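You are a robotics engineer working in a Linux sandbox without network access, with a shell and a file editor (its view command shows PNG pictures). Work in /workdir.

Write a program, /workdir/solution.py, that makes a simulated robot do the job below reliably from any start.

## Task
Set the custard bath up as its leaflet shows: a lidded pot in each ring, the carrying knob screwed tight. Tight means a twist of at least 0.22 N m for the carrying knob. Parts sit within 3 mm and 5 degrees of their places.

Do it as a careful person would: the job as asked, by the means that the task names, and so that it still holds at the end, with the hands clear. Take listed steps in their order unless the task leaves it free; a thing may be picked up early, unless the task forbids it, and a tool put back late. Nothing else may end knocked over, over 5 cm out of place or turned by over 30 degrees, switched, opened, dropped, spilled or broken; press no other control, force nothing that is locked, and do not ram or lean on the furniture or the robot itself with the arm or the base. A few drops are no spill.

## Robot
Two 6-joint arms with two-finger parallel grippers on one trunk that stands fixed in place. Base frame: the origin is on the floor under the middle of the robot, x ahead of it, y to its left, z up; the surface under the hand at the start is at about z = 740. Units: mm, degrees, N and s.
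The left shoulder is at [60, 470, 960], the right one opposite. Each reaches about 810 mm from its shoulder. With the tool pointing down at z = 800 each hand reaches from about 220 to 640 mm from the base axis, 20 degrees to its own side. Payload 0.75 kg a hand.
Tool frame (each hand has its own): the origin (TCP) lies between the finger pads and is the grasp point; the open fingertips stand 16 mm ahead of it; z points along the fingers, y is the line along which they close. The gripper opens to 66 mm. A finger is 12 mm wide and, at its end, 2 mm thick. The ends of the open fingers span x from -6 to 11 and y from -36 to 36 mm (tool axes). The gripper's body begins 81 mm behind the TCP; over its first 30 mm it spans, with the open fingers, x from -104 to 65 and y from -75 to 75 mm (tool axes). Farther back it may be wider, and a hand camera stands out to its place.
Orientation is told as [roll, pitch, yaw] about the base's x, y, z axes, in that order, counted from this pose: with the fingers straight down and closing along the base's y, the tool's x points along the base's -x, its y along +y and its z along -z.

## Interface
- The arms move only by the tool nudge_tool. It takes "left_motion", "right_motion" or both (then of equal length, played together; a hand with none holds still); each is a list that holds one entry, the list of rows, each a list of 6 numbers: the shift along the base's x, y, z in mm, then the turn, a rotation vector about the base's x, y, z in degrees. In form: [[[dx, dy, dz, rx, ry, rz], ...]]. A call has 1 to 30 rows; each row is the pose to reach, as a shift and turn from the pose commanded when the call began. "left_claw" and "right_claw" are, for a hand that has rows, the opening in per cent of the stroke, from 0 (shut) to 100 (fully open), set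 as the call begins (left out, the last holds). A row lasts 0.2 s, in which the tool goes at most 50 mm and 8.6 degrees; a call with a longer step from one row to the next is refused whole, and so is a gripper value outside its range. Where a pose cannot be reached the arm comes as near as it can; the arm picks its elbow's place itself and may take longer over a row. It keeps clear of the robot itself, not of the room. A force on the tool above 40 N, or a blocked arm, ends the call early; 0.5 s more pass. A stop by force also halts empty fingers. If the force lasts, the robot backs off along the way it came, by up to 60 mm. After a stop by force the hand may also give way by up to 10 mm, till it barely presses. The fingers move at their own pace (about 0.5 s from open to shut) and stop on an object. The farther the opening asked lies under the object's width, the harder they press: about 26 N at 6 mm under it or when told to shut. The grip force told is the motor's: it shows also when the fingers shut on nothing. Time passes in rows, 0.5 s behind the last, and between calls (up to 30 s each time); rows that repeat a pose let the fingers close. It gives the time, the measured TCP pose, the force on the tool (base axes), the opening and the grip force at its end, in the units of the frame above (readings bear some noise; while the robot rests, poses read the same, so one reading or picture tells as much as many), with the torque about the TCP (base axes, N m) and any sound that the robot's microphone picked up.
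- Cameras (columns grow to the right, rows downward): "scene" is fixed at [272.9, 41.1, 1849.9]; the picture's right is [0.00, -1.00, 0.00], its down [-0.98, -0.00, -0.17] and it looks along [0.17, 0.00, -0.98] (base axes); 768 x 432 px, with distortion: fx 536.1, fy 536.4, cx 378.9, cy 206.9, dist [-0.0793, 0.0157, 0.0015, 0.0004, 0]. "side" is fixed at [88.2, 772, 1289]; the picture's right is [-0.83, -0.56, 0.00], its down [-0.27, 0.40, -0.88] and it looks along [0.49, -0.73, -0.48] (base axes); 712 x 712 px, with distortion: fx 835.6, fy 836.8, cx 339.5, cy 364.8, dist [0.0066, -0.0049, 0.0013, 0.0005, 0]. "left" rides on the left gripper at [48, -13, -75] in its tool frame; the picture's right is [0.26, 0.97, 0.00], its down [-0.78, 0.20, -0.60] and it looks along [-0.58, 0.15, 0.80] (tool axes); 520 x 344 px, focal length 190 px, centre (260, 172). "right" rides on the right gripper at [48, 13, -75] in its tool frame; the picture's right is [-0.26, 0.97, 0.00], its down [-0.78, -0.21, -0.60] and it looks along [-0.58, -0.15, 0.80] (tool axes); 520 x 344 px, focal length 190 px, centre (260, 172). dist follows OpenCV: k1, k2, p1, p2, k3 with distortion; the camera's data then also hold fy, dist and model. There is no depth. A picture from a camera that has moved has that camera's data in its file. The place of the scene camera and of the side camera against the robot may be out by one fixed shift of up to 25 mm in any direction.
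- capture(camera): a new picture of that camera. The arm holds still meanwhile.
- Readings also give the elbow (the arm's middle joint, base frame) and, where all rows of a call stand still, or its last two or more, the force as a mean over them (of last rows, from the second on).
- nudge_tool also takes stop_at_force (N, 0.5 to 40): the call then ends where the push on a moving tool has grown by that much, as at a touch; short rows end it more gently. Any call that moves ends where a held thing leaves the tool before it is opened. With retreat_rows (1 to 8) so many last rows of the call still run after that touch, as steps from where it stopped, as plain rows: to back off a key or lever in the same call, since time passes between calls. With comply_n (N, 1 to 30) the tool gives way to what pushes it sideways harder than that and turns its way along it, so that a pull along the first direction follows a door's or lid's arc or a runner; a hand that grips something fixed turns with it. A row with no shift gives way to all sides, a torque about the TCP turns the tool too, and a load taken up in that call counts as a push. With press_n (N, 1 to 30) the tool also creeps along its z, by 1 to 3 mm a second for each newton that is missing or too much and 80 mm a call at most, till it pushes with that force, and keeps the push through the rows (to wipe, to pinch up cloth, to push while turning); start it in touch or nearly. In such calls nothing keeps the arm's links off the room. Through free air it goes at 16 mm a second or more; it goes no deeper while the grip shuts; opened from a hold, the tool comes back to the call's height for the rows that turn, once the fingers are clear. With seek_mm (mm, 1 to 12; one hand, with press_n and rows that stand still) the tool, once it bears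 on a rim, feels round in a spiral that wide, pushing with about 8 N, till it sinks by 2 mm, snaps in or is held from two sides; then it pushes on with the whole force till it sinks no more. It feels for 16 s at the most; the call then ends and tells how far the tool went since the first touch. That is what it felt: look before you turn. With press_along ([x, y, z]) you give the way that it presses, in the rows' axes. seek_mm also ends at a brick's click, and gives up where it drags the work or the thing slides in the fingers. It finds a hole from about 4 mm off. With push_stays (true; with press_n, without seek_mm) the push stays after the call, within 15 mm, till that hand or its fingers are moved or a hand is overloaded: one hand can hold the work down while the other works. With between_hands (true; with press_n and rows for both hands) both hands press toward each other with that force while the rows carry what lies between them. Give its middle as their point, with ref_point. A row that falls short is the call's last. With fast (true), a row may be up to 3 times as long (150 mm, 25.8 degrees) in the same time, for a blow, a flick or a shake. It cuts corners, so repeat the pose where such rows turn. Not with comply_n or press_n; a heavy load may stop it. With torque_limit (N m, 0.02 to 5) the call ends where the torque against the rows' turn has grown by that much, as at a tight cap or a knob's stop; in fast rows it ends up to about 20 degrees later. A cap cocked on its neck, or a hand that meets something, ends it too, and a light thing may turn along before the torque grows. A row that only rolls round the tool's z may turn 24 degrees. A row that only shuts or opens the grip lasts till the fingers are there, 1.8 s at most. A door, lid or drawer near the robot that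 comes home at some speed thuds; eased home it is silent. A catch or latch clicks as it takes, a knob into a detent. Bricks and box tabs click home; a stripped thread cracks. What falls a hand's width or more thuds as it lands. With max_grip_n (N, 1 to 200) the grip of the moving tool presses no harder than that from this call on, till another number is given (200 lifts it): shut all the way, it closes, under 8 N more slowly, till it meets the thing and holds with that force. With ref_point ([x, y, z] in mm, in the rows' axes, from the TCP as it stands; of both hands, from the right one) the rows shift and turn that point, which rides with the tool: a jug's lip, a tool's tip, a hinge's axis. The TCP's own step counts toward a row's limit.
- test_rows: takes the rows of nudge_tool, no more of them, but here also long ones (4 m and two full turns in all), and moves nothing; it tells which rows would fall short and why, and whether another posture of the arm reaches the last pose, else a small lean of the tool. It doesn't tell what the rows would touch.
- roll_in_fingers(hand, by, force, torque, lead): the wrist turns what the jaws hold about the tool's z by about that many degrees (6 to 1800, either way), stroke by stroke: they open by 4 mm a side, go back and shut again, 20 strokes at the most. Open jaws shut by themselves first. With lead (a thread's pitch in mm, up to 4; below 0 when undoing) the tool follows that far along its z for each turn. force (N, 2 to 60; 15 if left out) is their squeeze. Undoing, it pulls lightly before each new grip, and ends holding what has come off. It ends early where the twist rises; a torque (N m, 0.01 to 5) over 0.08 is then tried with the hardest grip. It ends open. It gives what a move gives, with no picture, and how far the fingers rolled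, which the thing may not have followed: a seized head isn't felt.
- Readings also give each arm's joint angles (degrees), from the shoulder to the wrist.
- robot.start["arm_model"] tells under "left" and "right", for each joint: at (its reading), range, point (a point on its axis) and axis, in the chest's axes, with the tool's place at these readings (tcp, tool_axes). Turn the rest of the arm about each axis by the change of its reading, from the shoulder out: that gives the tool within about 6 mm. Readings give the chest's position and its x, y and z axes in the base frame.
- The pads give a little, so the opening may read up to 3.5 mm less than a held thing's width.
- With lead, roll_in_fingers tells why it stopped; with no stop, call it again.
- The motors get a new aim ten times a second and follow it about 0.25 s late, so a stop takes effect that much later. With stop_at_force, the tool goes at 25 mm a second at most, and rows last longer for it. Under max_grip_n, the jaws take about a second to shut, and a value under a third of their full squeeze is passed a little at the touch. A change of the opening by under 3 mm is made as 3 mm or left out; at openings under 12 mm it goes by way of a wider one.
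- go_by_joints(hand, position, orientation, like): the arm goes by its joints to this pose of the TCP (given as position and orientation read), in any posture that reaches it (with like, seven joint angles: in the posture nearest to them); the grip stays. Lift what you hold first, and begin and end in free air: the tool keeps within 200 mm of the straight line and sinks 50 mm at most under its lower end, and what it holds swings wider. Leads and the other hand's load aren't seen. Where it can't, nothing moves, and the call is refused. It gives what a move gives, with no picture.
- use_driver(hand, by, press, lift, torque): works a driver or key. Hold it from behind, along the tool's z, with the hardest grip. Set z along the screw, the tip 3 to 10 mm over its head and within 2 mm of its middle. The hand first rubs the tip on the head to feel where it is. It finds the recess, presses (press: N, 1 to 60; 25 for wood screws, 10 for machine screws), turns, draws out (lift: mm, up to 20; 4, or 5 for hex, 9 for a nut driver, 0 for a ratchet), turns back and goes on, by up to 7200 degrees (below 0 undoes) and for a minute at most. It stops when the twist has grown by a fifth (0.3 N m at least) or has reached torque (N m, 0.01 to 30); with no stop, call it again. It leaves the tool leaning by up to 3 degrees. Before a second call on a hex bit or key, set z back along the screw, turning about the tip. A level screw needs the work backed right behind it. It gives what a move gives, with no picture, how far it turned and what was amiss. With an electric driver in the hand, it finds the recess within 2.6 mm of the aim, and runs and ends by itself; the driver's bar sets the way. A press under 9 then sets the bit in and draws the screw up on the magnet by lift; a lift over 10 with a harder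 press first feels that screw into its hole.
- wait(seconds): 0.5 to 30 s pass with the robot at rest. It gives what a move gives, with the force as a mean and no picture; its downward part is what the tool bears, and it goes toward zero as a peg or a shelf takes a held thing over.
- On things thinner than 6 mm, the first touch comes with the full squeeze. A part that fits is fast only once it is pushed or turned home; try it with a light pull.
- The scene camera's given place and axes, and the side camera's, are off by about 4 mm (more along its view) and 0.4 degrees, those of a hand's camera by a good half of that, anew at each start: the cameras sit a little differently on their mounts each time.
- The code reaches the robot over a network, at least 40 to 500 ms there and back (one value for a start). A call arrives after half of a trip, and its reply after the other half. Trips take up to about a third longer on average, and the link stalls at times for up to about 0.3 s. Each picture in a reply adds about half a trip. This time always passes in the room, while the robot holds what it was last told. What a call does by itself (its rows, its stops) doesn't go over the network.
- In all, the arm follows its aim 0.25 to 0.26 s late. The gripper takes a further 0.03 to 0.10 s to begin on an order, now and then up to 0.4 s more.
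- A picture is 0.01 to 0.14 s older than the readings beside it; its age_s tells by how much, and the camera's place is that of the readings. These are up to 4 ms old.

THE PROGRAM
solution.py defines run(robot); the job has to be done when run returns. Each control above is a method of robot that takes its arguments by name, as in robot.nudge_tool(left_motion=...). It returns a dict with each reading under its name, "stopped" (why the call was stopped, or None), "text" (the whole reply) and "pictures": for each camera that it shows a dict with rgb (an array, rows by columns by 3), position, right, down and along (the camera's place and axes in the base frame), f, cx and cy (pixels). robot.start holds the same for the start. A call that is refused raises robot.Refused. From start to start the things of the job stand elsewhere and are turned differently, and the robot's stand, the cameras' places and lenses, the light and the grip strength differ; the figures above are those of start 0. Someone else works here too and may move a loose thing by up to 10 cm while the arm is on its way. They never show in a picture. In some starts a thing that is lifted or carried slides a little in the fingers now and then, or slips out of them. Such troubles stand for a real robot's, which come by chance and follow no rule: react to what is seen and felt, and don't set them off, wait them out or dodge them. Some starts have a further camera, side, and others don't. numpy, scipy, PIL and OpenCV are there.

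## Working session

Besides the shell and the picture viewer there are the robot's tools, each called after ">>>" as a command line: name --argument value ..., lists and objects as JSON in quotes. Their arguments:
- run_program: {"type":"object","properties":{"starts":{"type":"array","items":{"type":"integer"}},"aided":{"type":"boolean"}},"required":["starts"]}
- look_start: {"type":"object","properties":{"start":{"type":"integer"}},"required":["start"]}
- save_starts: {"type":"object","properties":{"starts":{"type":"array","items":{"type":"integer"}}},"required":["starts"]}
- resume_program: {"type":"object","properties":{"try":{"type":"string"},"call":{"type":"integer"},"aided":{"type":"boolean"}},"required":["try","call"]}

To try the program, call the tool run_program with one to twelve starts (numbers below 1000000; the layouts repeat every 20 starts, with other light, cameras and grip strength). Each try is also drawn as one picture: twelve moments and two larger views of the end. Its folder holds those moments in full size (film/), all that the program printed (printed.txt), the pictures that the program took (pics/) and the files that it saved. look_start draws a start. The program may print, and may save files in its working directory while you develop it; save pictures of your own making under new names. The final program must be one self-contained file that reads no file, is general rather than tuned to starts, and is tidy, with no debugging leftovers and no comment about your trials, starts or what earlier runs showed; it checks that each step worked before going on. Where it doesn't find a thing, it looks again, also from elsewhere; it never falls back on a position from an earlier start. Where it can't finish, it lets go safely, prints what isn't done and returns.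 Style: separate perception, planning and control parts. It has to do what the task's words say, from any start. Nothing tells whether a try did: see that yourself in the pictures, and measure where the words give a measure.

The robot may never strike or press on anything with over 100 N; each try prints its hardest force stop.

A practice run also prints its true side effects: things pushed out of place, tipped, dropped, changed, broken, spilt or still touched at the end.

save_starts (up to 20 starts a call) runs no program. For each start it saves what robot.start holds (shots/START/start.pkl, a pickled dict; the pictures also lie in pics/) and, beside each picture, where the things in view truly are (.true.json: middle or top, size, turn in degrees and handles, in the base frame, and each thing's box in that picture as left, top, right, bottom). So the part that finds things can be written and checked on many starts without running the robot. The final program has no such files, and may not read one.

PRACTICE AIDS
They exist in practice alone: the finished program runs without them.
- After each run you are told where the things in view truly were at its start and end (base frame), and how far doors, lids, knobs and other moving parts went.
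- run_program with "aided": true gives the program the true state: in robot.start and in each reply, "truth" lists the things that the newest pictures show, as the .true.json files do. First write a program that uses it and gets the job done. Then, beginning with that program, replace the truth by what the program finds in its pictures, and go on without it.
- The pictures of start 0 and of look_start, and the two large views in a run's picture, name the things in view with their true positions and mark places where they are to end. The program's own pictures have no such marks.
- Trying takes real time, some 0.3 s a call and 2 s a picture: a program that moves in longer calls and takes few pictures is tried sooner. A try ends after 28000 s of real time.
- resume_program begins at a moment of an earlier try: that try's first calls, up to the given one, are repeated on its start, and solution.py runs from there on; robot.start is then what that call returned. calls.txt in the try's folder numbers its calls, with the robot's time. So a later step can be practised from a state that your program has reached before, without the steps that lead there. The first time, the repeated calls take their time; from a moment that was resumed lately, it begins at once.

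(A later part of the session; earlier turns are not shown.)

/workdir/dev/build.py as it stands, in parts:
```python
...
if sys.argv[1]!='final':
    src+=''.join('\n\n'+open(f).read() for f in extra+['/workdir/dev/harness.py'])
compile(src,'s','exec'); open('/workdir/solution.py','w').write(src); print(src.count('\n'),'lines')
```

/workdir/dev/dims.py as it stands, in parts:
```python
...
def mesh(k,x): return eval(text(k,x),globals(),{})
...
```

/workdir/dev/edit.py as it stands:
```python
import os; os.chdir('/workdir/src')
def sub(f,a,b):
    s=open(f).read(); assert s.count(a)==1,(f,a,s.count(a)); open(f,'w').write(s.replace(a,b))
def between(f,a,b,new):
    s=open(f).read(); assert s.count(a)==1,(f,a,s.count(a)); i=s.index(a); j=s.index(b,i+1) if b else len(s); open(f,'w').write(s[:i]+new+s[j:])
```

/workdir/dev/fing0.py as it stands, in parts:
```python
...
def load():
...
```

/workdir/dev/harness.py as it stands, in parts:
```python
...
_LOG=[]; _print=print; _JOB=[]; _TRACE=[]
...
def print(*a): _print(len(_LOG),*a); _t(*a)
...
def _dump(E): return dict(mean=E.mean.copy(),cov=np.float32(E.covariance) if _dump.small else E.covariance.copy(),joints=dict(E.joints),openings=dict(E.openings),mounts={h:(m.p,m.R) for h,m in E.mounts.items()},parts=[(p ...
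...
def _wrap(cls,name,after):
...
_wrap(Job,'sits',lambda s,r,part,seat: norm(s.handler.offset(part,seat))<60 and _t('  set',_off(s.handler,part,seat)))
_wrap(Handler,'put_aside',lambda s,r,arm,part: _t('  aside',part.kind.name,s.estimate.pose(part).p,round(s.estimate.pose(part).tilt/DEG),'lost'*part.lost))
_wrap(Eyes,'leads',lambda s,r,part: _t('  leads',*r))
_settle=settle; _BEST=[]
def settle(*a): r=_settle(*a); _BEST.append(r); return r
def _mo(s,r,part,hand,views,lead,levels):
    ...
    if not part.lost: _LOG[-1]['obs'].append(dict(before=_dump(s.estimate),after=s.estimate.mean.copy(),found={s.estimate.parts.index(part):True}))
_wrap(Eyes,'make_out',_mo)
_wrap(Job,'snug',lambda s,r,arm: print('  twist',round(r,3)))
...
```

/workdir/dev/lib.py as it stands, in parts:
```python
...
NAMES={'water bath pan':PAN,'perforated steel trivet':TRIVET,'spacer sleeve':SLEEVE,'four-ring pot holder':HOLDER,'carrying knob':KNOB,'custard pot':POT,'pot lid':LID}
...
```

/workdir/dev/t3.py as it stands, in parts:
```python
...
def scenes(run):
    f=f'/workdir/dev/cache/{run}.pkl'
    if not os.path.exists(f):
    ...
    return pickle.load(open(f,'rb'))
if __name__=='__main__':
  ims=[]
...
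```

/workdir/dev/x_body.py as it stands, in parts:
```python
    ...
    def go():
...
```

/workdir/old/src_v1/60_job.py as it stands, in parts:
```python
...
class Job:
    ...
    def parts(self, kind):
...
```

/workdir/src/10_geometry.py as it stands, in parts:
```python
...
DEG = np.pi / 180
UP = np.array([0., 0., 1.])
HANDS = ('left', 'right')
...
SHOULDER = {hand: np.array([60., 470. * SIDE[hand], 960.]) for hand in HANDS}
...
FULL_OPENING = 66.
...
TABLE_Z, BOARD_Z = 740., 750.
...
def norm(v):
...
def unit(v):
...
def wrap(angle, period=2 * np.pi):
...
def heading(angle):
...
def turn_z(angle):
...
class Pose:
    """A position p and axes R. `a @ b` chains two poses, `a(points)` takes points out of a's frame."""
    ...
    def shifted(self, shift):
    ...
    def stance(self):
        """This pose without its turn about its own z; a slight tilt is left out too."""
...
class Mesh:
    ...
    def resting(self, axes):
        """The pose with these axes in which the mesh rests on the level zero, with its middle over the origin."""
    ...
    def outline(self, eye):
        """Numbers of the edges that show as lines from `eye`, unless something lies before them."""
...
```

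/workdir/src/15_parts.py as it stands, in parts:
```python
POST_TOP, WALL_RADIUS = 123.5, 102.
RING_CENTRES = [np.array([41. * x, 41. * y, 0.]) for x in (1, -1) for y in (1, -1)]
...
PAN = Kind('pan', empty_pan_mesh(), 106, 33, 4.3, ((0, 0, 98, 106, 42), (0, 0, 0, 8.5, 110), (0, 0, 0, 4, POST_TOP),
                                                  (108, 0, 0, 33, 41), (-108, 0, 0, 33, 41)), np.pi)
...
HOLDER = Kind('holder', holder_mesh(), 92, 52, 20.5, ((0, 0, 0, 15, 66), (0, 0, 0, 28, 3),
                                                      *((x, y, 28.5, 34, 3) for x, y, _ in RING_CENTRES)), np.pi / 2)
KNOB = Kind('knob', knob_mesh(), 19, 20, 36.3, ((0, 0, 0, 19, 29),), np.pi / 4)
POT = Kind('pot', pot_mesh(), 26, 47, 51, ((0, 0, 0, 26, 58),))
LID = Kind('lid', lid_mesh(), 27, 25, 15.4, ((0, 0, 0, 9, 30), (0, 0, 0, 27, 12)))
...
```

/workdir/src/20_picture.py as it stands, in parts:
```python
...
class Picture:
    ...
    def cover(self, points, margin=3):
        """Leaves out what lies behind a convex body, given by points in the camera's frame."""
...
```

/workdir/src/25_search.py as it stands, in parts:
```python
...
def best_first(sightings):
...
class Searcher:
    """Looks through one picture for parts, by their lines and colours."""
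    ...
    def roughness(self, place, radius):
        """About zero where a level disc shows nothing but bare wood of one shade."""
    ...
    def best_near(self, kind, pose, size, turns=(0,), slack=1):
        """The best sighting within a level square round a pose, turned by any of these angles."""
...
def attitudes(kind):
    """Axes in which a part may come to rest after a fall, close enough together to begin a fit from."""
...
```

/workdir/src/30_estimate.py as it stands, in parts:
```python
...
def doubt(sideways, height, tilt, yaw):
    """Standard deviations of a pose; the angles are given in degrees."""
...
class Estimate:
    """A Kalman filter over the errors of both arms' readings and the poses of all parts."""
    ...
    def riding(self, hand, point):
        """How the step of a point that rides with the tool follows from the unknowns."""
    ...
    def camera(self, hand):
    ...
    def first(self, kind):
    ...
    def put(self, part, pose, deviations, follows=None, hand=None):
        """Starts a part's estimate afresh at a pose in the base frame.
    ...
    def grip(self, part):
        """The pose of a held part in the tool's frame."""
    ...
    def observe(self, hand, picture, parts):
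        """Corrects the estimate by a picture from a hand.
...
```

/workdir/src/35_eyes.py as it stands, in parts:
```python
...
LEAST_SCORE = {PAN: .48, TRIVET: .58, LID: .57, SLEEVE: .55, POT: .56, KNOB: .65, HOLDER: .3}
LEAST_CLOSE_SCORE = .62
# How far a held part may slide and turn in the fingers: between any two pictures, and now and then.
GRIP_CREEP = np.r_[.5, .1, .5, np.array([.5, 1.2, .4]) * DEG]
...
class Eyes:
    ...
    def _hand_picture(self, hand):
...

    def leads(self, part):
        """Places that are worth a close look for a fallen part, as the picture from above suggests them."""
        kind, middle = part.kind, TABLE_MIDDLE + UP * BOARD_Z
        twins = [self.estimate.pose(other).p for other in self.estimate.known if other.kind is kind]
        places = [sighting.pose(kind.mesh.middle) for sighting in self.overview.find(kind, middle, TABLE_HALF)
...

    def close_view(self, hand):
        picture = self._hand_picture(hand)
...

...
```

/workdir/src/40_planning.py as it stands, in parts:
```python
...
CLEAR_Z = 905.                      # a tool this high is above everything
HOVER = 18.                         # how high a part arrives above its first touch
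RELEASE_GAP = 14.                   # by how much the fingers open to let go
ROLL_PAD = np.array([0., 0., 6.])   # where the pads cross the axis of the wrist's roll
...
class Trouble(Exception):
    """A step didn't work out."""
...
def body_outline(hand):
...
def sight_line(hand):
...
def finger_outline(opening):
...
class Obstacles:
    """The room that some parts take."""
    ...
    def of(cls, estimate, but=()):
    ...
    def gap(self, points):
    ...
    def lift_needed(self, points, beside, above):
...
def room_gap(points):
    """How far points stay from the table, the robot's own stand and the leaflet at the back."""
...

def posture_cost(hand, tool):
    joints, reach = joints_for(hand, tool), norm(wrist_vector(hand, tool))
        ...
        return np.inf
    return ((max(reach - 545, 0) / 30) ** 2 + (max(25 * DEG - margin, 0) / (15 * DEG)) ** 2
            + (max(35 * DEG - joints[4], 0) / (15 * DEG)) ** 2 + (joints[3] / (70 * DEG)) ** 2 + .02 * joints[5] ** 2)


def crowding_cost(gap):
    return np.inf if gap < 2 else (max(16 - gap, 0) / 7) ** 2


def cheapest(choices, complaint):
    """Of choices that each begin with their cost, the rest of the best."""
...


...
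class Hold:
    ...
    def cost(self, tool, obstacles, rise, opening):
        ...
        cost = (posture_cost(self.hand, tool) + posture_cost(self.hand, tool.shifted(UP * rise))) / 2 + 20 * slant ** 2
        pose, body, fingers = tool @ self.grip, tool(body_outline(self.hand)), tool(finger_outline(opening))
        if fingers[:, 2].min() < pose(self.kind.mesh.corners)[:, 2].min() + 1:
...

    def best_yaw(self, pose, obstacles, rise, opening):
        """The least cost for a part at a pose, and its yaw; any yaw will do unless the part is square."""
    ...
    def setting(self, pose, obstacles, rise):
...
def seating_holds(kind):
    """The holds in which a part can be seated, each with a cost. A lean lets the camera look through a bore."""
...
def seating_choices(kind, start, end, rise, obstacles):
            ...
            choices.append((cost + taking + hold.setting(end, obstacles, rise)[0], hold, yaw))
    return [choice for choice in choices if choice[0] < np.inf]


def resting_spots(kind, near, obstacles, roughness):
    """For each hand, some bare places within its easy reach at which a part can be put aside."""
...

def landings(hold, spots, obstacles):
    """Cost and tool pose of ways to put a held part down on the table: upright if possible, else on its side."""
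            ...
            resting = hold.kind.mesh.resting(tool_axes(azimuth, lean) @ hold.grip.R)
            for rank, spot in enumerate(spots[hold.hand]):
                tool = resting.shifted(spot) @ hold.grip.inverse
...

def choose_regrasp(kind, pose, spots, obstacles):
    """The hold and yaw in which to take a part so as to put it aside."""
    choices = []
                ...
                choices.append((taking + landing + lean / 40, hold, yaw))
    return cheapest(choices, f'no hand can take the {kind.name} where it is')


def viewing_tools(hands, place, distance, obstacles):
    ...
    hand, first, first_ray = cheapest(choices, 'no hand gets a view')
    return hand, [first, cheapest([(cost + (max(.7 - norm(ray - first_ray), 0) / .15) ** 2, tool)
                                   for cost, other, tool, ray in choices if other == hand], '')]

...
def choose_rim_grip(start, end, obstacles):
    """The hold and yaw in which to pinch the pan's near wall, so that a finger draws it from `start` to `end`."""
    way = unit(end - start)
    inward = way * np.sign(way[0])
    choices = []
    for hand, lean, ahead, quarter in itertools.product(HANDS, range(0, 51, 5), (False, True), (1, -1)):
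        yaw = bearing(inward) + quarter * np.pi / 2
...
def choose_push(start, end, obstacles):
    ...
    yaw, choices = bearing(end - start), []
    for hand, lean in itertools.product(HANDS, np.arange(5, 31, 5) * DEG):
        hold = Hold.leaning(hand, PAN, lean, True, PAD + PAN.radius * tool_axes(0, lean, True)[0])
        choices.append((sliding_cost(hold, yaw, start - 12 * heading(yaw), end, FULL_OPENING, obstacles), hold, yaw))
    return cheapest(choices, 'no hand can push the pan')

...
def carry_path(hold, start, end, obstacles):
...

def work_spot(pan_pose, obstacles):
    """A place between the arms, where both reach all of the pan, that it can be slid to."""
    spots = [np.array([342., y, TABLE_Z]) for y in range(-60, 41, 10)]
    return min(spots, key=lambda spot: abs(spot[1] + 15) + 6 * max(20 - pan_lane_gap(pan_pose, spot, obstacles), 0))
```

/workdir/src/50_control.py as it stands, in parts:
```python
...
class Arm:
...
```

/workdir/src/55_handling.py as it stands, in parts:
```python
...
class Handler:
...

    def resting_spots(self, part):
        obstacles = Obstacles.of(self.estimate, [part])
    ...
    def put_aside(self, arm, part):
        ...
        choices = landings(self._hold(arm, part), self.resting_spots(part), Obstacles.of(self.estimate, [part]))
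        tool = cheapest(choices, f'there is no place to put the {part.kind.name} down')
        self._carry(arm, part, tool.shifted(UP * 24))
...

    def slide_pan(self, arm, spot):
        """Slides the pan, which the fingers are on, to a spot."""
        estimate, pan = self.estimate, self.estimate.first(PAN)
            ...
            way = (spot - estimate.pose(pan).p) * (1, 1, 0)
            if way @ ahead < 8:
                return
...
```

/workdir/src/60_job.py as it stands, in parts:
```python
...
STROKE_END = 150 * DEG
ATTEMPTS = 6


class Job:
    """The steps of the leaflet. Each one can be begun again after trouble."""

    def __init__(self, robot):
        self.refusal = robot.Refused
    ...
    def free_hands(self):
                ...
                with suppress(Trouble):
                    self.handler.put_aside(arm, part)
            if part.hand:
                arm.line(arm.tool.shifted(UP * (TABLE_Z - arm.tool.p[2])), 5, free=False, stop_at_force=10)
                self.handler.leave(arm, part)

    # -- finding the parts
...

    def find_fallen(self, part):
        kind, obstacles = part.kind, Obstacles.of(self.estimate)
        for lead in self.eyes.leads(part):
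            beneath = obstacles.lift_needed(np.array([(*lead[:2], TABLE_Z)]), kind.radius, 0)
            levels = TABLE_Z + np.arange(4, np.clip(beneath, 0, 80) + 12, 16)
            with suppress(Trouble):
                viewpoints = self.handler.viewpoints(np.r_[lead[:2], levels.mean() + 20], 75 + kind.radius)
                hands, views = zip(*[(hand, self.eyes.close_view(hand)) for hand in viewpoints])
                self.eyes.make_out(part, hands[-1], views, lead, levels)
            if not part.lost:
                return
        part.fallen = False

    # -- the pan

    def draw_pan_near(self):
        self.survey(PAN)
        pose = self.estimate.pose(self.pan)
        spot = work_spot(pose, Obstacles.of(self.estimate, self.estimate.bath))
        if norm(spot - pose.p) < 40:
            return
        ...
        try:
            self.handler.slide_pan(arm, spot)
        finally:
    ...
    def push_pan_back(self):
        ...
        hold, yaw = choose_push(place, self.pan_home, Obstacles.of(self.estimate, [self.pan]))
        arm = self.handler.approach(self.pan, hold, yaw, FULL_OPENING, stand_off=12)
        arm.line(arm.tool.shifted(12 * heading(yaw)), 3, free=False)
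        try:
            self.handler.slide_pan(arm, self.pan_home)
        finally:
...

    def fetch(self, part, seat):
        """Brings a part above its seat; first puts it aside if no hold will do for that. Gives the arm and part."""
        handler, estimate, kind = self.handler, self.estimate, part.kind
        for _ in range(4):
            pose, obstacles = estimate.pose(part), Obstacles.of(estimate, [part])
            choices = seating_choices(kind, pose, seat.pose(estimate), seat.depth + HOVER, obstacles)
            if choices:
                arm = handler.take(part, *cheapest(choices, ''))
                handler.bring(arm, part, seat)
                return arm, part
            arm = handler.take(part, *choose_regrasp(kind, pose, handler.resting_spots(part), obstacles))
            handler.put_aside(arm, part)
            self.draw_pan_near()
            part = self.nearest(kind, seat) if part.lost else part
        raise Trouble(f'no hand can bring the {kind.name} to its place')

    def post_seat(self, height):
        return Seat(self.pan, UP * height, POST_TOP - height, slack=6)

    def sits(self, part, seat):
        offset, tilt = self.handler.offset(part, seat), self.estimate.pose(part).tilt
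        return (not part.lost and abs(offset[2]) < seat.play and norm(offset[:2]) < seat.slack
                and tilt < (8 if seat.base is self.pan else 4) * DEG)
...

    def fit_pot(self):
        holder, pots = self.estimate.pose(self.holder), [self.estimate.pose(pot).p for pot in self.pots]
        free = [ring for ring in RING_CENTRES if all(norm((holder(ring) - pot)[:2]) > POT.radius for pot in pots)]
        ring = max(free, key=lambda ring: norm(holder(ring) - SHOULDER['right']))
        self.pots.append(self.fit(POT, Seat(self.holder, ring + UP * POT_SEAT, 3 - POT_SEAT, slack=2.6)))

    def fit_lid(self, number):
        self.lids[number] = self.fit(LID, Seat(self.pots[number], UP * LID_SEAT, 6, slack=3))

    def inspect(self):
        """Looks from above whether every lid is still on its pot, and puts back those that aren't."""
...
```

```bash
cd /workdir/dev && cat > /tmp/e3.py <<'EOF'
import sys; sys.path.insert(0,'/workdir/dev')
from edit import *
P='40_planning.py'
sub(P,"HOVER = 18. ","WORK_SPOT = np.array([345., -55., TABLE_Z])     # here the right hand reaches all of the pan, and the left its post\nHOVER = 18. ")
sub(P,'''    return ((max(reach - 545, 0) / 30) ** 2 + (max(25 * DEG - margin, 0) / (15 * DEG)) ** 2
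            + (max(35 * DEG - joints[4], 0) / (15 * DEG)) ** 2 + (joints[3] / (70 * DEG)) ** 2 + .02 * joints[5] ** 2)
''','''    return (excess(reach - 545, 24) ** 2 + excess(25 * DEG - margin, 15 * DEG) + excess(35 * DEG - joints[4], 12 * DEG)
            + (joints[3] / (70 * DEG)) ** 2 + .02 * joints[5] ** 2)
''')
sub(P,'def posture_cost(','''def excess(amount, scale):
    return (max(amount, 0) / scale) ** 2


def posture_cost(''')
sub(P,'np.inf if gap < 2 else (max(16 - gap, 0) / 7) ** 2','np.inf if gap < 2 else excess(16 - gap, 6)')
between(P,'''        pose, body, fingers = tool @ self.grip''','''    def best_yaw(''','''        pose, body, outline = tool @ self.grip, tool(body_outline(self.hand)), finger_outline(opening)
        tips, roots = tool(outline[outline[:, 2] > -15]), tool(outline[outline[:, 2] <= -15])
        if tool(outline)[:, 2].min() < pose(self.kind.mesh.corners)[:, 2].min() + 1:
            return np.inf
        if self.kind in (POT, LID):
            cost += excess(25 - obstacles.gap(tool(sight_line(self.hand)[3:])), 12)
        gaps = (obstacles.gap(np.r_[body, roots]), room_gap(np.r_[body, roots]), Obstacles([(self.kind, pose)]).gap(body))
        return cost + crowding_cost(min(gaps)) + crowding_cost(obstacles.gap(tips + UP * 6))

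''')
between(P,'def resting_spots(','def landings(','''def seating_hand(kind, end, rise, obstacles):
    choices = [(cost + hold.setting(end, obstacles, rise)[0], hold.hand) for hold, cost in seating_holds(kind)]
    return cheapest(choices, f'no hand reaches the place of the {kind.name}')


def resting_spots(kind, near, obstacles, roughness, taker):
    """For each hand, the cost and place of some bare spots at which it can put a part aside for `taker` or itself."""
    spots = {}
    for hand in HANDS:
        choices = []
        for x, y in itertools.product(range(280, 581, 20), range(-470, 471, 20)):
            place = np.array([x, y, TABLE_Z])
            reaches = norm((place - [SHOULDER[hand], SHOULDER[taker or hand]])[:, :2])
            room = obstacles.gap(place[None]) - kind.radius
            if 290 < reaches.min() and reaches.max() < 660 and room > 12:
                choices.append((20 * roughness(place, kind.radius + 20) + np.mean((reaches - 410) ** 2) / 100 ** 2
                                + excess(70 - room, 25) + norm(place - near) / 200, place))
        spots[hand] = sorted(choices, key=lambda choice: choice[0])[:3]
    return spots


''')
between(P,'''            for rank, spot in enumerate(spots[hold.hand]):''','''def choose_regrasp(''','''            for spot_cost, spot in spots[hold.hand]:
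                tool = resting.shifted(spot) @ hold.grip.inverse
                along_arm = resting.R[:, 2] @ unit((spot - SHOULDER[hold.hand]) * (1, 1, 0))
                cost = hold.cost(tool, obstacles, 40, hold.kind.grip_width + RELEASE_GAP)
                choices.append((cost + abs(tilt) / 3 + 5 * along_arm ** 2 + spot_cost, tool))
        if any(cost < spots[hold.hand][0][0] + 3 for cost, _ in choices):
            break
    return choices


''')
sub(P,'''(cost + (max(.7 - norm(ray - first_ray), 0) / .15) ** 2, tool)
                                   for cost, other, tool, ray in choices if other == hand], '')]''','''(cost + excess(.7 - norm(ray - first_ray), .15), tool)
                                   for cost, other, tool, ray in choices if other == hand])]''')
sub(P,'def cheapest(choices, complaint):',"def cheapest(choices, complaint='there is no way to go on'):")
sub(P,'''"""The hold and yaw in which to pinch the pan's near wall, so that a finger draws it from `start` to `end`."""
    way = unit(end - start)
    inward = way * np.sign(way[0])
    choices = []
''','''"""The hold and yaw in which to pinch the pan's wall, so that a finger draws it from `start` to `end`."""
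    inward, choices = unit(start - end), []
''')
sub(P,'np.arange(5, 31, 5) * DEG','np.arange(-10, 21, 5) * DEG')
sub(P,'''        choices.append((sliding_cost(hold, yaw, start - 12 * heading(yaw), end, FULL_OPENING, obstacles), hold, yaw))
''','''        cost = sliding_cost(hold, yaw, start - STAND_OFF * heading(yaw), end, FULL_OPENING, obstacles)
        choices.append((cost, hold, yaw))
''')
sub(P,"RELEASE_GAP = 14. ","STAND_OFF = 9.                      # how far from the pan's wall the fingers come down before they push it\nRELEASE_GAP = 14. ")
between(P,'def work_spot(','','''def work_spot(pan_pose, obstacles):
    """A place at or near the work spot that the pan can be slid to."""
    spots = [WORK_SPOT + (0, aside, 0) for aside in range(-20, 61, 10)]
    return min(spots, key=lambda spot: norm(spot - WORK_SPOT) + 6 * max(12 - pan_lane_gap(pan_pose, spot, obstacles), 0))
''')
H='55_handling.py'
between(H,'    def resting_spots(self, part):','''        tool = cheapest(choices, f'there is no place''','''    def resting_spots(self, part, taker=None):
        obstacles = Obstacles.of(self.estimate, [part])
        return resting_spots(part.kind, self.estimate.pose(part).p, obstacles, self.eyes.overview.roughness, taker)

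    def put_aside(self, arm, part, spots):
        """Puts a held part down at one of the spots, on the table or on a board, whichever it meets there."""
        choices = landings(self._hold(arm, part), spots, Obstacles.of(self.estimate, [part]))
''')
sub(H,'''    # -- the pan
''','''    def let_down(self, arm, part):
        """Lowers a held part until it rests on whatever is below it, and lets go."""
        goal = arm.tool
        while TABLE_Z < goal.p[2] > arm.tool.p[2] - 3:
            goal = goal.shifted(UP * -7)
            arm.line(goal, 5, free=False)
        self.leave(arm, part)

    # -- the pan
''')
sub(H,'''    def slide_pan(self, arm, spot):
        """Slides the pan, which the fingers are on, to a spot."""''','''    def slide_pan(self, arm, spot, short):
        """Slides the pan, which the fingers are on, to a spot or so much short of it."""''')
sub(H,'if way @ ahead < 8:','if way @ ahead < short:')
J='60_job.py'
sub(J,'''                    self.handler.put_aside(arm, part)
            if part.hand:
                arm.line(arm.tool.shifted(UP * (TABLE_Z - arm.tool.p[2])), 5, free=False, stop_at_force=10)
                self.handler.leave(arm, part)
''','''                    self.handler.put_aside(arm, part, self.handler.resting_spots(part))
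            if part.hand:
                self.handler.let_down(arm, part)
''')
sub(J,'if norm(spot - pose.p) < 40:','if min(norm(WORK_SPOT - pose.p), norm(spot - pose.p)) < 40:')
sub(J,'self.handler.slide_pan(arm, spot)','self.handler.slide_pan(arm, spot, short=8)')
sub(J,'self.handler.slide_pan(arm, self.pan_home)','self.handler.slide_pan(arm, self.pan_home, short=22)')
sub(J,'FULL_OPENING, stand_off=12)\n        arm.line(arm.tool.shifted(12 * heading(yaw))','FULL_OPENING, STAND_OFF)\n        arm.line(arm.tool.shifted(STAND_OFF * heading(yaw))')
between(J,'    def fetch(','    def post_seat(','''    def fetch(self, part, seat):
        """Brings a part above its seat, and gives the arm and the part.

        Where no hold does well for that, the part is first put down within easy reach of the hand that can seat it.
        """
        handler, estimate, kind, rise = self.handler, self.estimate, part.kind, seat.depth + HOVER
        for bearable in BEARABLE_COSTS:
            pose, obstacles = estimate.pose(part), Obstacles.of(estimate, [part])
            direct, detours = seating_choices(kind, pose, seat.pose(estimate), rise, obstacles), []
            if not any(cost < bearable for cost, *_ in direct):
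                spots = handler.resting_spots(part, seating_hand(kind, seat.pose(estimate), rise, obstacles))
                detours = regrasp_choices(kind, pose, spots, obstacles)
            arm = handler.take(part, *cheapest(detours or direct, f'no hand can take the {kind.name} where it is'))
            if not detours:
                handler.bring(arm, part, seat)
                return arm, part
            handler.put_aside(arm, part, spots)
            self.draw_pan_near()
            part = self.nearest(kind, seat) if part.lost else part
        raise Trouble(f'no hand can bring the {kind.name} to its place')

''')
sub(J,'ATTEMPTS = 6\n','ATTEMPTS = 6\nBEARABLE_COSTS = (6, 10, 14, np.inf)                    # of a hold, as a part has been put aside more and more often\n')
sub(P,'''def choose_regrasp(kind, pose, spots, obstacles):
    """The hold and yaw in which to take a part so as to put it aside."""''','''def regrasp_choices(kind, pose, spots, obstacles):
    """Cost, hold and yaw of each way to take a part so as to put it aside."""''')
sub(P,"    return cheapest(choices, f'no hand can take the {kind.name} where it is')\n","    return possible(choices)\n")
sub(P,"    return [choice for choice in choices if choice[0] < np.inf]\n","    return possible(choices)\n")
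sub(P,'def cheapest(','''def possible(choices):
    return [choice for choice in choices if choice[0] < np.inf]


def cheapest(''')
between(J,'    def fit_pot(self):','    def fit_lid(','''    def fit_pot(self):
        """Fills the farthest free ring. The pot's play in it makes up for half of the holder's play on the post."""
        holder, pots = self.estimate.pose(self.holder), [self.estimate.pose(pot).p for pot in self.pots]
        free = [ring for ring in RING_CENTRES if all(norm((holder(ring) - pot)[:2]) > POT.radius for pot in pots)]
        ring = max(free, key=lambda ring: norm(holder(ring) - SHOULDER['right']))
        askew = np.clip(wrap(self.estimate.pose(self.pan).yaw - holder.yaw, HOLDER.period), -3 * DEG, 3 * DEG)
        seat = Seat(self.holder, turn_z(askew / 2) @ ring + UP * POT_SEAT, 3 - POT_SEAT, slack=2.6)
        self.pots.append(self.fit(POT, seat))

''')
EOF
python /tmp/e3.py && sed -i "s/_wrap(Handler,'put_aside',lambda s,r,arm,part:/_wrap(Handler,'put_aside',lambda s,r,arm,part,spots:/" harness.py && cat > plan.py <<'EOF'
"""plan.py starts...: plans the whole job on true layouts with a perfect estimate"""
from lib import *
import json,time
def layout(n):
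    E=Estimate(); T={}
    for f in glob.glob(f'/workdir/shots/{n}/pics/*scene*.true.json'):
        d=json.load(open(f)); d=d if isinstance(d,list) else next(v for v in d.values() if isinstance(v,list))
        for t in d:
            k=NAMES.get(t['name'])
            if k: p=next(p for p in E.parts if p.kind is k and p.lost); E.put(p,Pose((*t['centre'][:2],TABLE_Z if k is PAN else BOARD_Z),turn_z(t['yaw']*DEG)),np.zeros(6))
    return E
def lean(h): return h.hand[0]+'%d'%round(np.arccos(-h.grip.R[2,2])/DEG)
def fetch(E,part,seat):
    k=part.kind; rise=seat.depth+HOVER; out=k.name
    for b in BEARABLE_COSTS:
        pose,O=E.pose(part),Obstacles.of(E,[part]); D=seating_choices(k,pose,seat.pose(E),rise,O); R=[]; c=min([d[0] for d in D],default=np.inf)
        if not c<b: spots=resting_spots(k,pose.p,O,lambda *a:0,seating_hand(k,seat.pose(E),rise,O)); R=regrasp_choices(k,pose,spots,O)
        h,y=cheapest(R or D,'cannot take '+k.name); t0=h.tool(pose.stance(),y).shifted(UP*16)
        if not R:
            t1=h.tool(Pose(seat.pose(E).p+UP*rise),h.setting(seat.pose(E),O,rise)[1]); n=len(carry_path(h,t0,t1,O))
            E.put(part,seat.pose(E),np.zeros(6)); part.fitted=True; return out+' %s:%.1f/%d'%(lean(h),c,n)
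        t1=cheapest(landings(h,spots,O)); carry_path(h,t0,t1.shifted(UP*24),O); p=t1@h.grip; E.put(part,p,np.zeros(6)); out+=' (%.1f %s>%d,%d%s)'%(c,lean(h),*p.p[:2],' t%d'%(p.tilt/DEG) if p.tilt>.1 else '')
    raise Trouble('no way '+out)
def jobplan(E,yaw,off=(0,0,0),upto=99):
    pan=E.parts[0]; home=E.pose(pan).p; O=Obstacles.of(E,[pan]); spot=work_spot(E.pose(pan),O); out=['y%d %s'%(spot[1],lean(choose_rim_grip(home,spot,O)[0]))]
    E.put(pan,Pose(spot+off,turn_z(yaw)),np.zeros(6)); pots=[]
    def near(k,seat): return min([p for p in E.parts if p.kind is k and not p.fitted],key=lambda p:norm(E.pose(p).p-seat.pose(E).p))
    for k,h in [*POST_SEATS.items(),(KNOB,KNOB_HOME)]:
        yield out,E.first(k),Seat(pan,UP*h,POST_TOP-h,6)
    H=E.first(HOLDER)
    for r in sorted(RING_CENTRES,key=lambda r:-norm(E.pose(H)(r)-SHOULDER['right'])):
        s=Seat(H,r+UP*POT_SEAT,3-POT_SEAT,3); pots.append(near(POT,s)); yield out,pots[-1],s
    for p in pots: s=Seat(p,UP*LID_SEAT,6,3); yield out,near(LID,s),s
    out.append('push '+lean(choose_push(E.pose(pan).p,home,Obstacles.of(E,[pan]))[0]))
if __name__=='__main__':
  for n in map(int,sys.argv[1:]):
    rs=np.random.RandomState(n); E=layout(n); yaw=rs.uniform(-115,-65); t=time.time()
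    try:
        for out,part,seat in jobplan(E,yaw*DEG,np.r_[rs.uniform(-8,8,2),0]): out.append(fetch(E,part,seat))
    except Trouble as e: out.append('!!! '+str(e))
    print(n,round(yaw),' | '.join(out),round(time.time()-t))
EOF
(python plan.py 0 1 2 3 > /tmp/a.txt 2>&1 & python plan.py 10 11 13 16 > /tmp/b.txt 2>&1; wait; cat /tmp/a.txt /tmp/b.txt)
```

```text
0 -88 y-55 r10 | trivet l20:5.1/63 | sleeve l25:2.2/28 | holder r5:1.0/34 | knob (inf r20>560,-370) r0:0.0/31 | pot r0:3.2/34 | pot r5:1.1/38 | pot r5:1.1/25 | pot r5:1.0/30 | lid l15:0.7/22 | lid l0:0.0/28 | lid (17.3 l0>280,150) r30:3.1/26 | lid l30:3.1/42 | push r5 11
1 -94 y-55 r0 | trivet l20:5.2/35 | sleeve l25:2.3/30 | holder r5:1.0/34 | knob (inf r20>560,-370) r0:0.0/30 | pot r0:2.3/32 | pot r5:1.1/38 | pot r5:1.1/20 | pot r5:1.0/27 | lid l20:1.3/21 | lid l5:0.1/28 | lid (16.4 l0>280,130) r25:2.1/30 | lid l30:3.0/41 | push r0 11
2 -93 y-55 r10 | trivet l20:5.1/35 | sleeve l25:2.3/30 | holder r5:1.0/34 | knob (inf r20>560,-370) r0:0.0/31 | pot r0:2.3/32 | pot r5:1.1/38 | pot r5:1.1/20 | pot r5:1.0/27 | lid l15:0.7/21 | lid l0:0.0/28 | lid (15.9 l0>280,150) r30:3.1/26 | lid l25:2.4/42 | push r0 12
3 -87 y-55 r10 | trivet l20:5.1/34 | sleeve l25:2.3/28 | holder r5:1.0/34 | knob (inf r20>560,-350) r0:0.0/29 | pot r0:2.7/34 | pot r5:1.1/37 | pot r5:1.1/25 | pot r5:1.0/30 | lid l15:0.8/21 | lid l5:0.1/28 | lid (19.6 l0>280,150) r30:3.1/26 | lid l30:3.3/43 | push r5 11
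10 -76 y-55 r20 | trivet l20:5.1/35 | sleeve l25:2.3/30 | holder r5:1.0/34 | knob (inf r20>560,-370) r0:0.0/31 | pot r0:2.6/30 | pot r5:1.1/24 | pot r5:1.1/28 | pot r5:1.0/27 | lid l10:0.3/22 | lid (10.0 l0>280,150) r30:3.1/26 | lid l0:0.0/31 | lid l35:4.7/42 | push r5 11
11 -106 y-55 r0 | trivet l20:5.1/35 | sleeve l25:2.6/30 | holder r5:1.0/35 | knob (inf r30>360,-270) r0:0.0/23 | pot r0:1.9/21 | pot r5:1.1/39 | pot r5:1.0/20 | pot r5:1.0/31 | lid l20:1.6/23 | lid l5:0.1/28 | lid (14.7 l0>280,130) r25:2.1/30 | lid l20:1.7/39 | push r5 11
13 -76 y-55 r15 | trivet l20:5.1/34 | sleeve l25:2.6/30 | holder r5:1.0/35 | knob (inf r20>560,-370) r0:0.0/31 | pot r0:3.0/30 | pot r5:1.1/24 | pot r5:1.1/29 | pot r5:1.0/30 | lid l10:0.3/21 | lid (10.0 l0>280,150) r30:3.1/26 | lid l0:0.0/30 | lid l35:4.8/40 | push r5 11
16 -104 y-55 r15 | trivet l20:5.1/35 | sleeve l25:2.3/30 | holder r5:1.0/34 | knob (inf r30>540,-470) r0:0.0/36 | pot r0:2.4/34 | pot r5:1.1/37 | pot r5:1.0/20 | pot r5:1.0/28 | lid l20:1.5/41 | lid l0:0.0/28 | lid (15.7 l0>280,130) r25:2.1/30 | lid l20:1.9/42 | push r5 11
```

```bash
cd /workdir/dev && cat > /tmp/e4.py <<'EOF'
import sys; sys.path.insert(0,'/workdir/dev')
from edit import *
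P='40_planning.py'; J='60_job.py'; Y='35_eyes.py'
between(P,'def seating_hand(','def resting_spots(','''def easiest_seating(kind, end, rise, obstacles):
    """The least cost at which such a part can be let down by `rise` to `end`, and the hand that does it."""
    return min((cost + hold.setting(end, obstacles, rise)[0], hold.hand) for hold, cost in seating_holds(kind))


''')
sub(J,'''            if not any(cost < bearable for cost, *_ in direct):
                spots = handler.resting_spots(part, seating_hand(kind, seat.pose(estimate), rise, obstacles))
''','''            least, hand = easiest_seating(kind, seat.pose(estimate), rise, obstacles)
            if not any(cost < least + bearable for cost, *_ in direct):
                spots = handler.resting_spots(part, hand)
''')
between(J,'BEARABLE_COSTS = ','\n\n\nclass Job','BEARABLE_COSTS = (4, 8, 14, np.inf)                     # how much worse than the best a hold may be, try by try')
between(Y,'    def close_view(','','''    def close_view(self, hand, part):
        """A hand's view without the part's twins, which might be taken for it."""
        estimate, picture = self.estimate, self._hand_picture(hand)
        found = estimate.observe(hand, picture, [other for other in estimate.known if other is not part])
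        for twin in self._twins(part):
            corners = (estimate.camera(hand).inverse @ estimate.pose(twin))(part.kind.mesh.corners)
            if found.get(twin, True) and corners[:, 2].min() > 20:
                picture.cover(corners, 1)
        return Searcher(picture, estimate.camera(hand), on_bare_wood=False)

    def make_out(self, part, views, lead, levels):
        """The likeliest way in which a fallen part lies on one of these levels, by close views of a lead."""
        kind, ray = part.kind, lead - self.overview.camera.p

        def on_the_ray(pose):
            return pose.shifted((lead + ray * (pose(kind.mesh.middle)[2] - lead[2]) / ray[2]) * (1, 1, 0))

        poses = [on_the_ray(kind.mesh.resting(axes).shifted(UP * z)) for axes in attitudes(kind) for z in levels]
        rough = [best_first([view.best_near(kind, pose, 30 + kind.radius / 2, slack=3) for pose in poses])[:9]
                 for view in views]
        bodies = partial(self.estimate.bodies, but=[part])
        return best_first([settle(kind, sighting.pose, views, bodies) for sighting in sum(rough, [])])[0]
''')
sub(Y,'''    def leads(self, part):''','''    def _twins(self, part):
        return [other for other in self.estimate.known if other.kind is part.kind and other is not part]

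    def leads(self, part):''')
sub(Y,"twins = [self.estimate.pose(other).p for other in self.estimate.known if other.kind is kind]","twins = [self.estimate.pose(twin).p for twin in self._twins(part)]")
sub(Y,'LEAST_CLOSE_SCORE = .62\n','FAIR_CLOSE_SCORE, SURE_CLOSE_SCORE = .62, .8\n')
between(J,'    def find_fallen(','    # -- the pan','''    def find_fallen(self, part):
        """Takes a close look at one lead after the other, until the part is surely found."""
        kind, estimate, obstacles, best = part.kind, self.estimate, Obstacles.of(self.estimate), FAIR_CLOSE_SCORE
        for lead in self.eyes.leads(part):
            beneath = obstacles.lift_needed(np.array([(*lead[:2], TABLE_Z)]), kind.radius, 0)
            levels = TABLE_Z + np.arange(4, np.clip(beneath, 0, 80) + 12, 16)
            with suppress(Trouble):
                viewpoints = self.handler.viewpoints(np.r_[lead[:2], levels.mean() + 20], 75 + kind.radius)
                hands, views = zip(*[(hand, self.eyes.close_view(hand, part)) for hand in viewpoints])
                seen = self.eyes.make_out(part, views, lead, levels)
                if seen.score > best:
                    best = seen.score
                    estimate.put(part, seen.pose, doubt(1.5, 2, 3, 3), estimate.riding(hands[-1], seen.pose.p))
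            if best > SURE_CLOSE_SCORE:
                break
        part.fallen = False

''')
EOF
python /tmp/e4.py && python - <<'EOF'
s=open('/workdir/dev/harness.py').read()
a=s.index('_settle=settle'); b=s.index("_wrap(Eyes,'make_out',_mo)")
s=s[:a]+'''def _mo(s,r,part,views,lead,levels):
    T=[t for t in _LOG[-1]['reply'].get('truth',[]) if t['name'].endswith(part.kind.name)]; m=r.pose(part.kind.mesh.middle); T=min(T,key=lambda t:norm(t['centre']-m),default=None)
    print('  made out',part.kind.name,m.round(),'tilt',round(r.pose.tilt/DEG),'score %.2f'%r.score,*(['true',T['centre'],T['tilt']] if T else []))
    _LOG[-1]['make_out']=dict(part=s.estimate.parts.index(part),cams=[(v.camera.p,v.camera.R) for v in views],clear=[v.picture.clear for v in views],lead=lead,levels=levels,est=_dump(s.estimate),pose=(r.pose.p,r.pose.R),scene=(s.overview.camera.p,s.overview.camera.R))
'''+s[b:]
open('/workdir/dev/harness.py','w').write(s)
EOF
sed -i 's/        if not c<b: spots=resting_spots(k,pose.p,O,lambda \*a:0,seating_hand(k,seat.pose(E),rise,O))/        least,hand=easiest_seating(k,seat.pose(E),rise,O)\n        if not c<b+least: spots=resting_spots(k,pose.p,O,lambda *a:0,hand)/' plan.py; python plan.py 10; cd ..; python dev/build.py dev
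```

```text
10 -76 y-55 r20 | trivet l20:5.1/35 | sleeve l25:2.3/30 | holder r5:1.0/34 | knob (inf r20>560,-370) r0:0.0/31 | pot r0:2.6/30 | pot r5:1.1/24 | pot r5:1.1/28 | pot r5:1.0/27 | lid l10:0.3/22 | lid (10.0 l0>280,150) r30:3.1/26 | lid l0:0.0/31 | lid (4.7 l0>280,150) r30:3.2/26 | push r5 17
2295 lines
```

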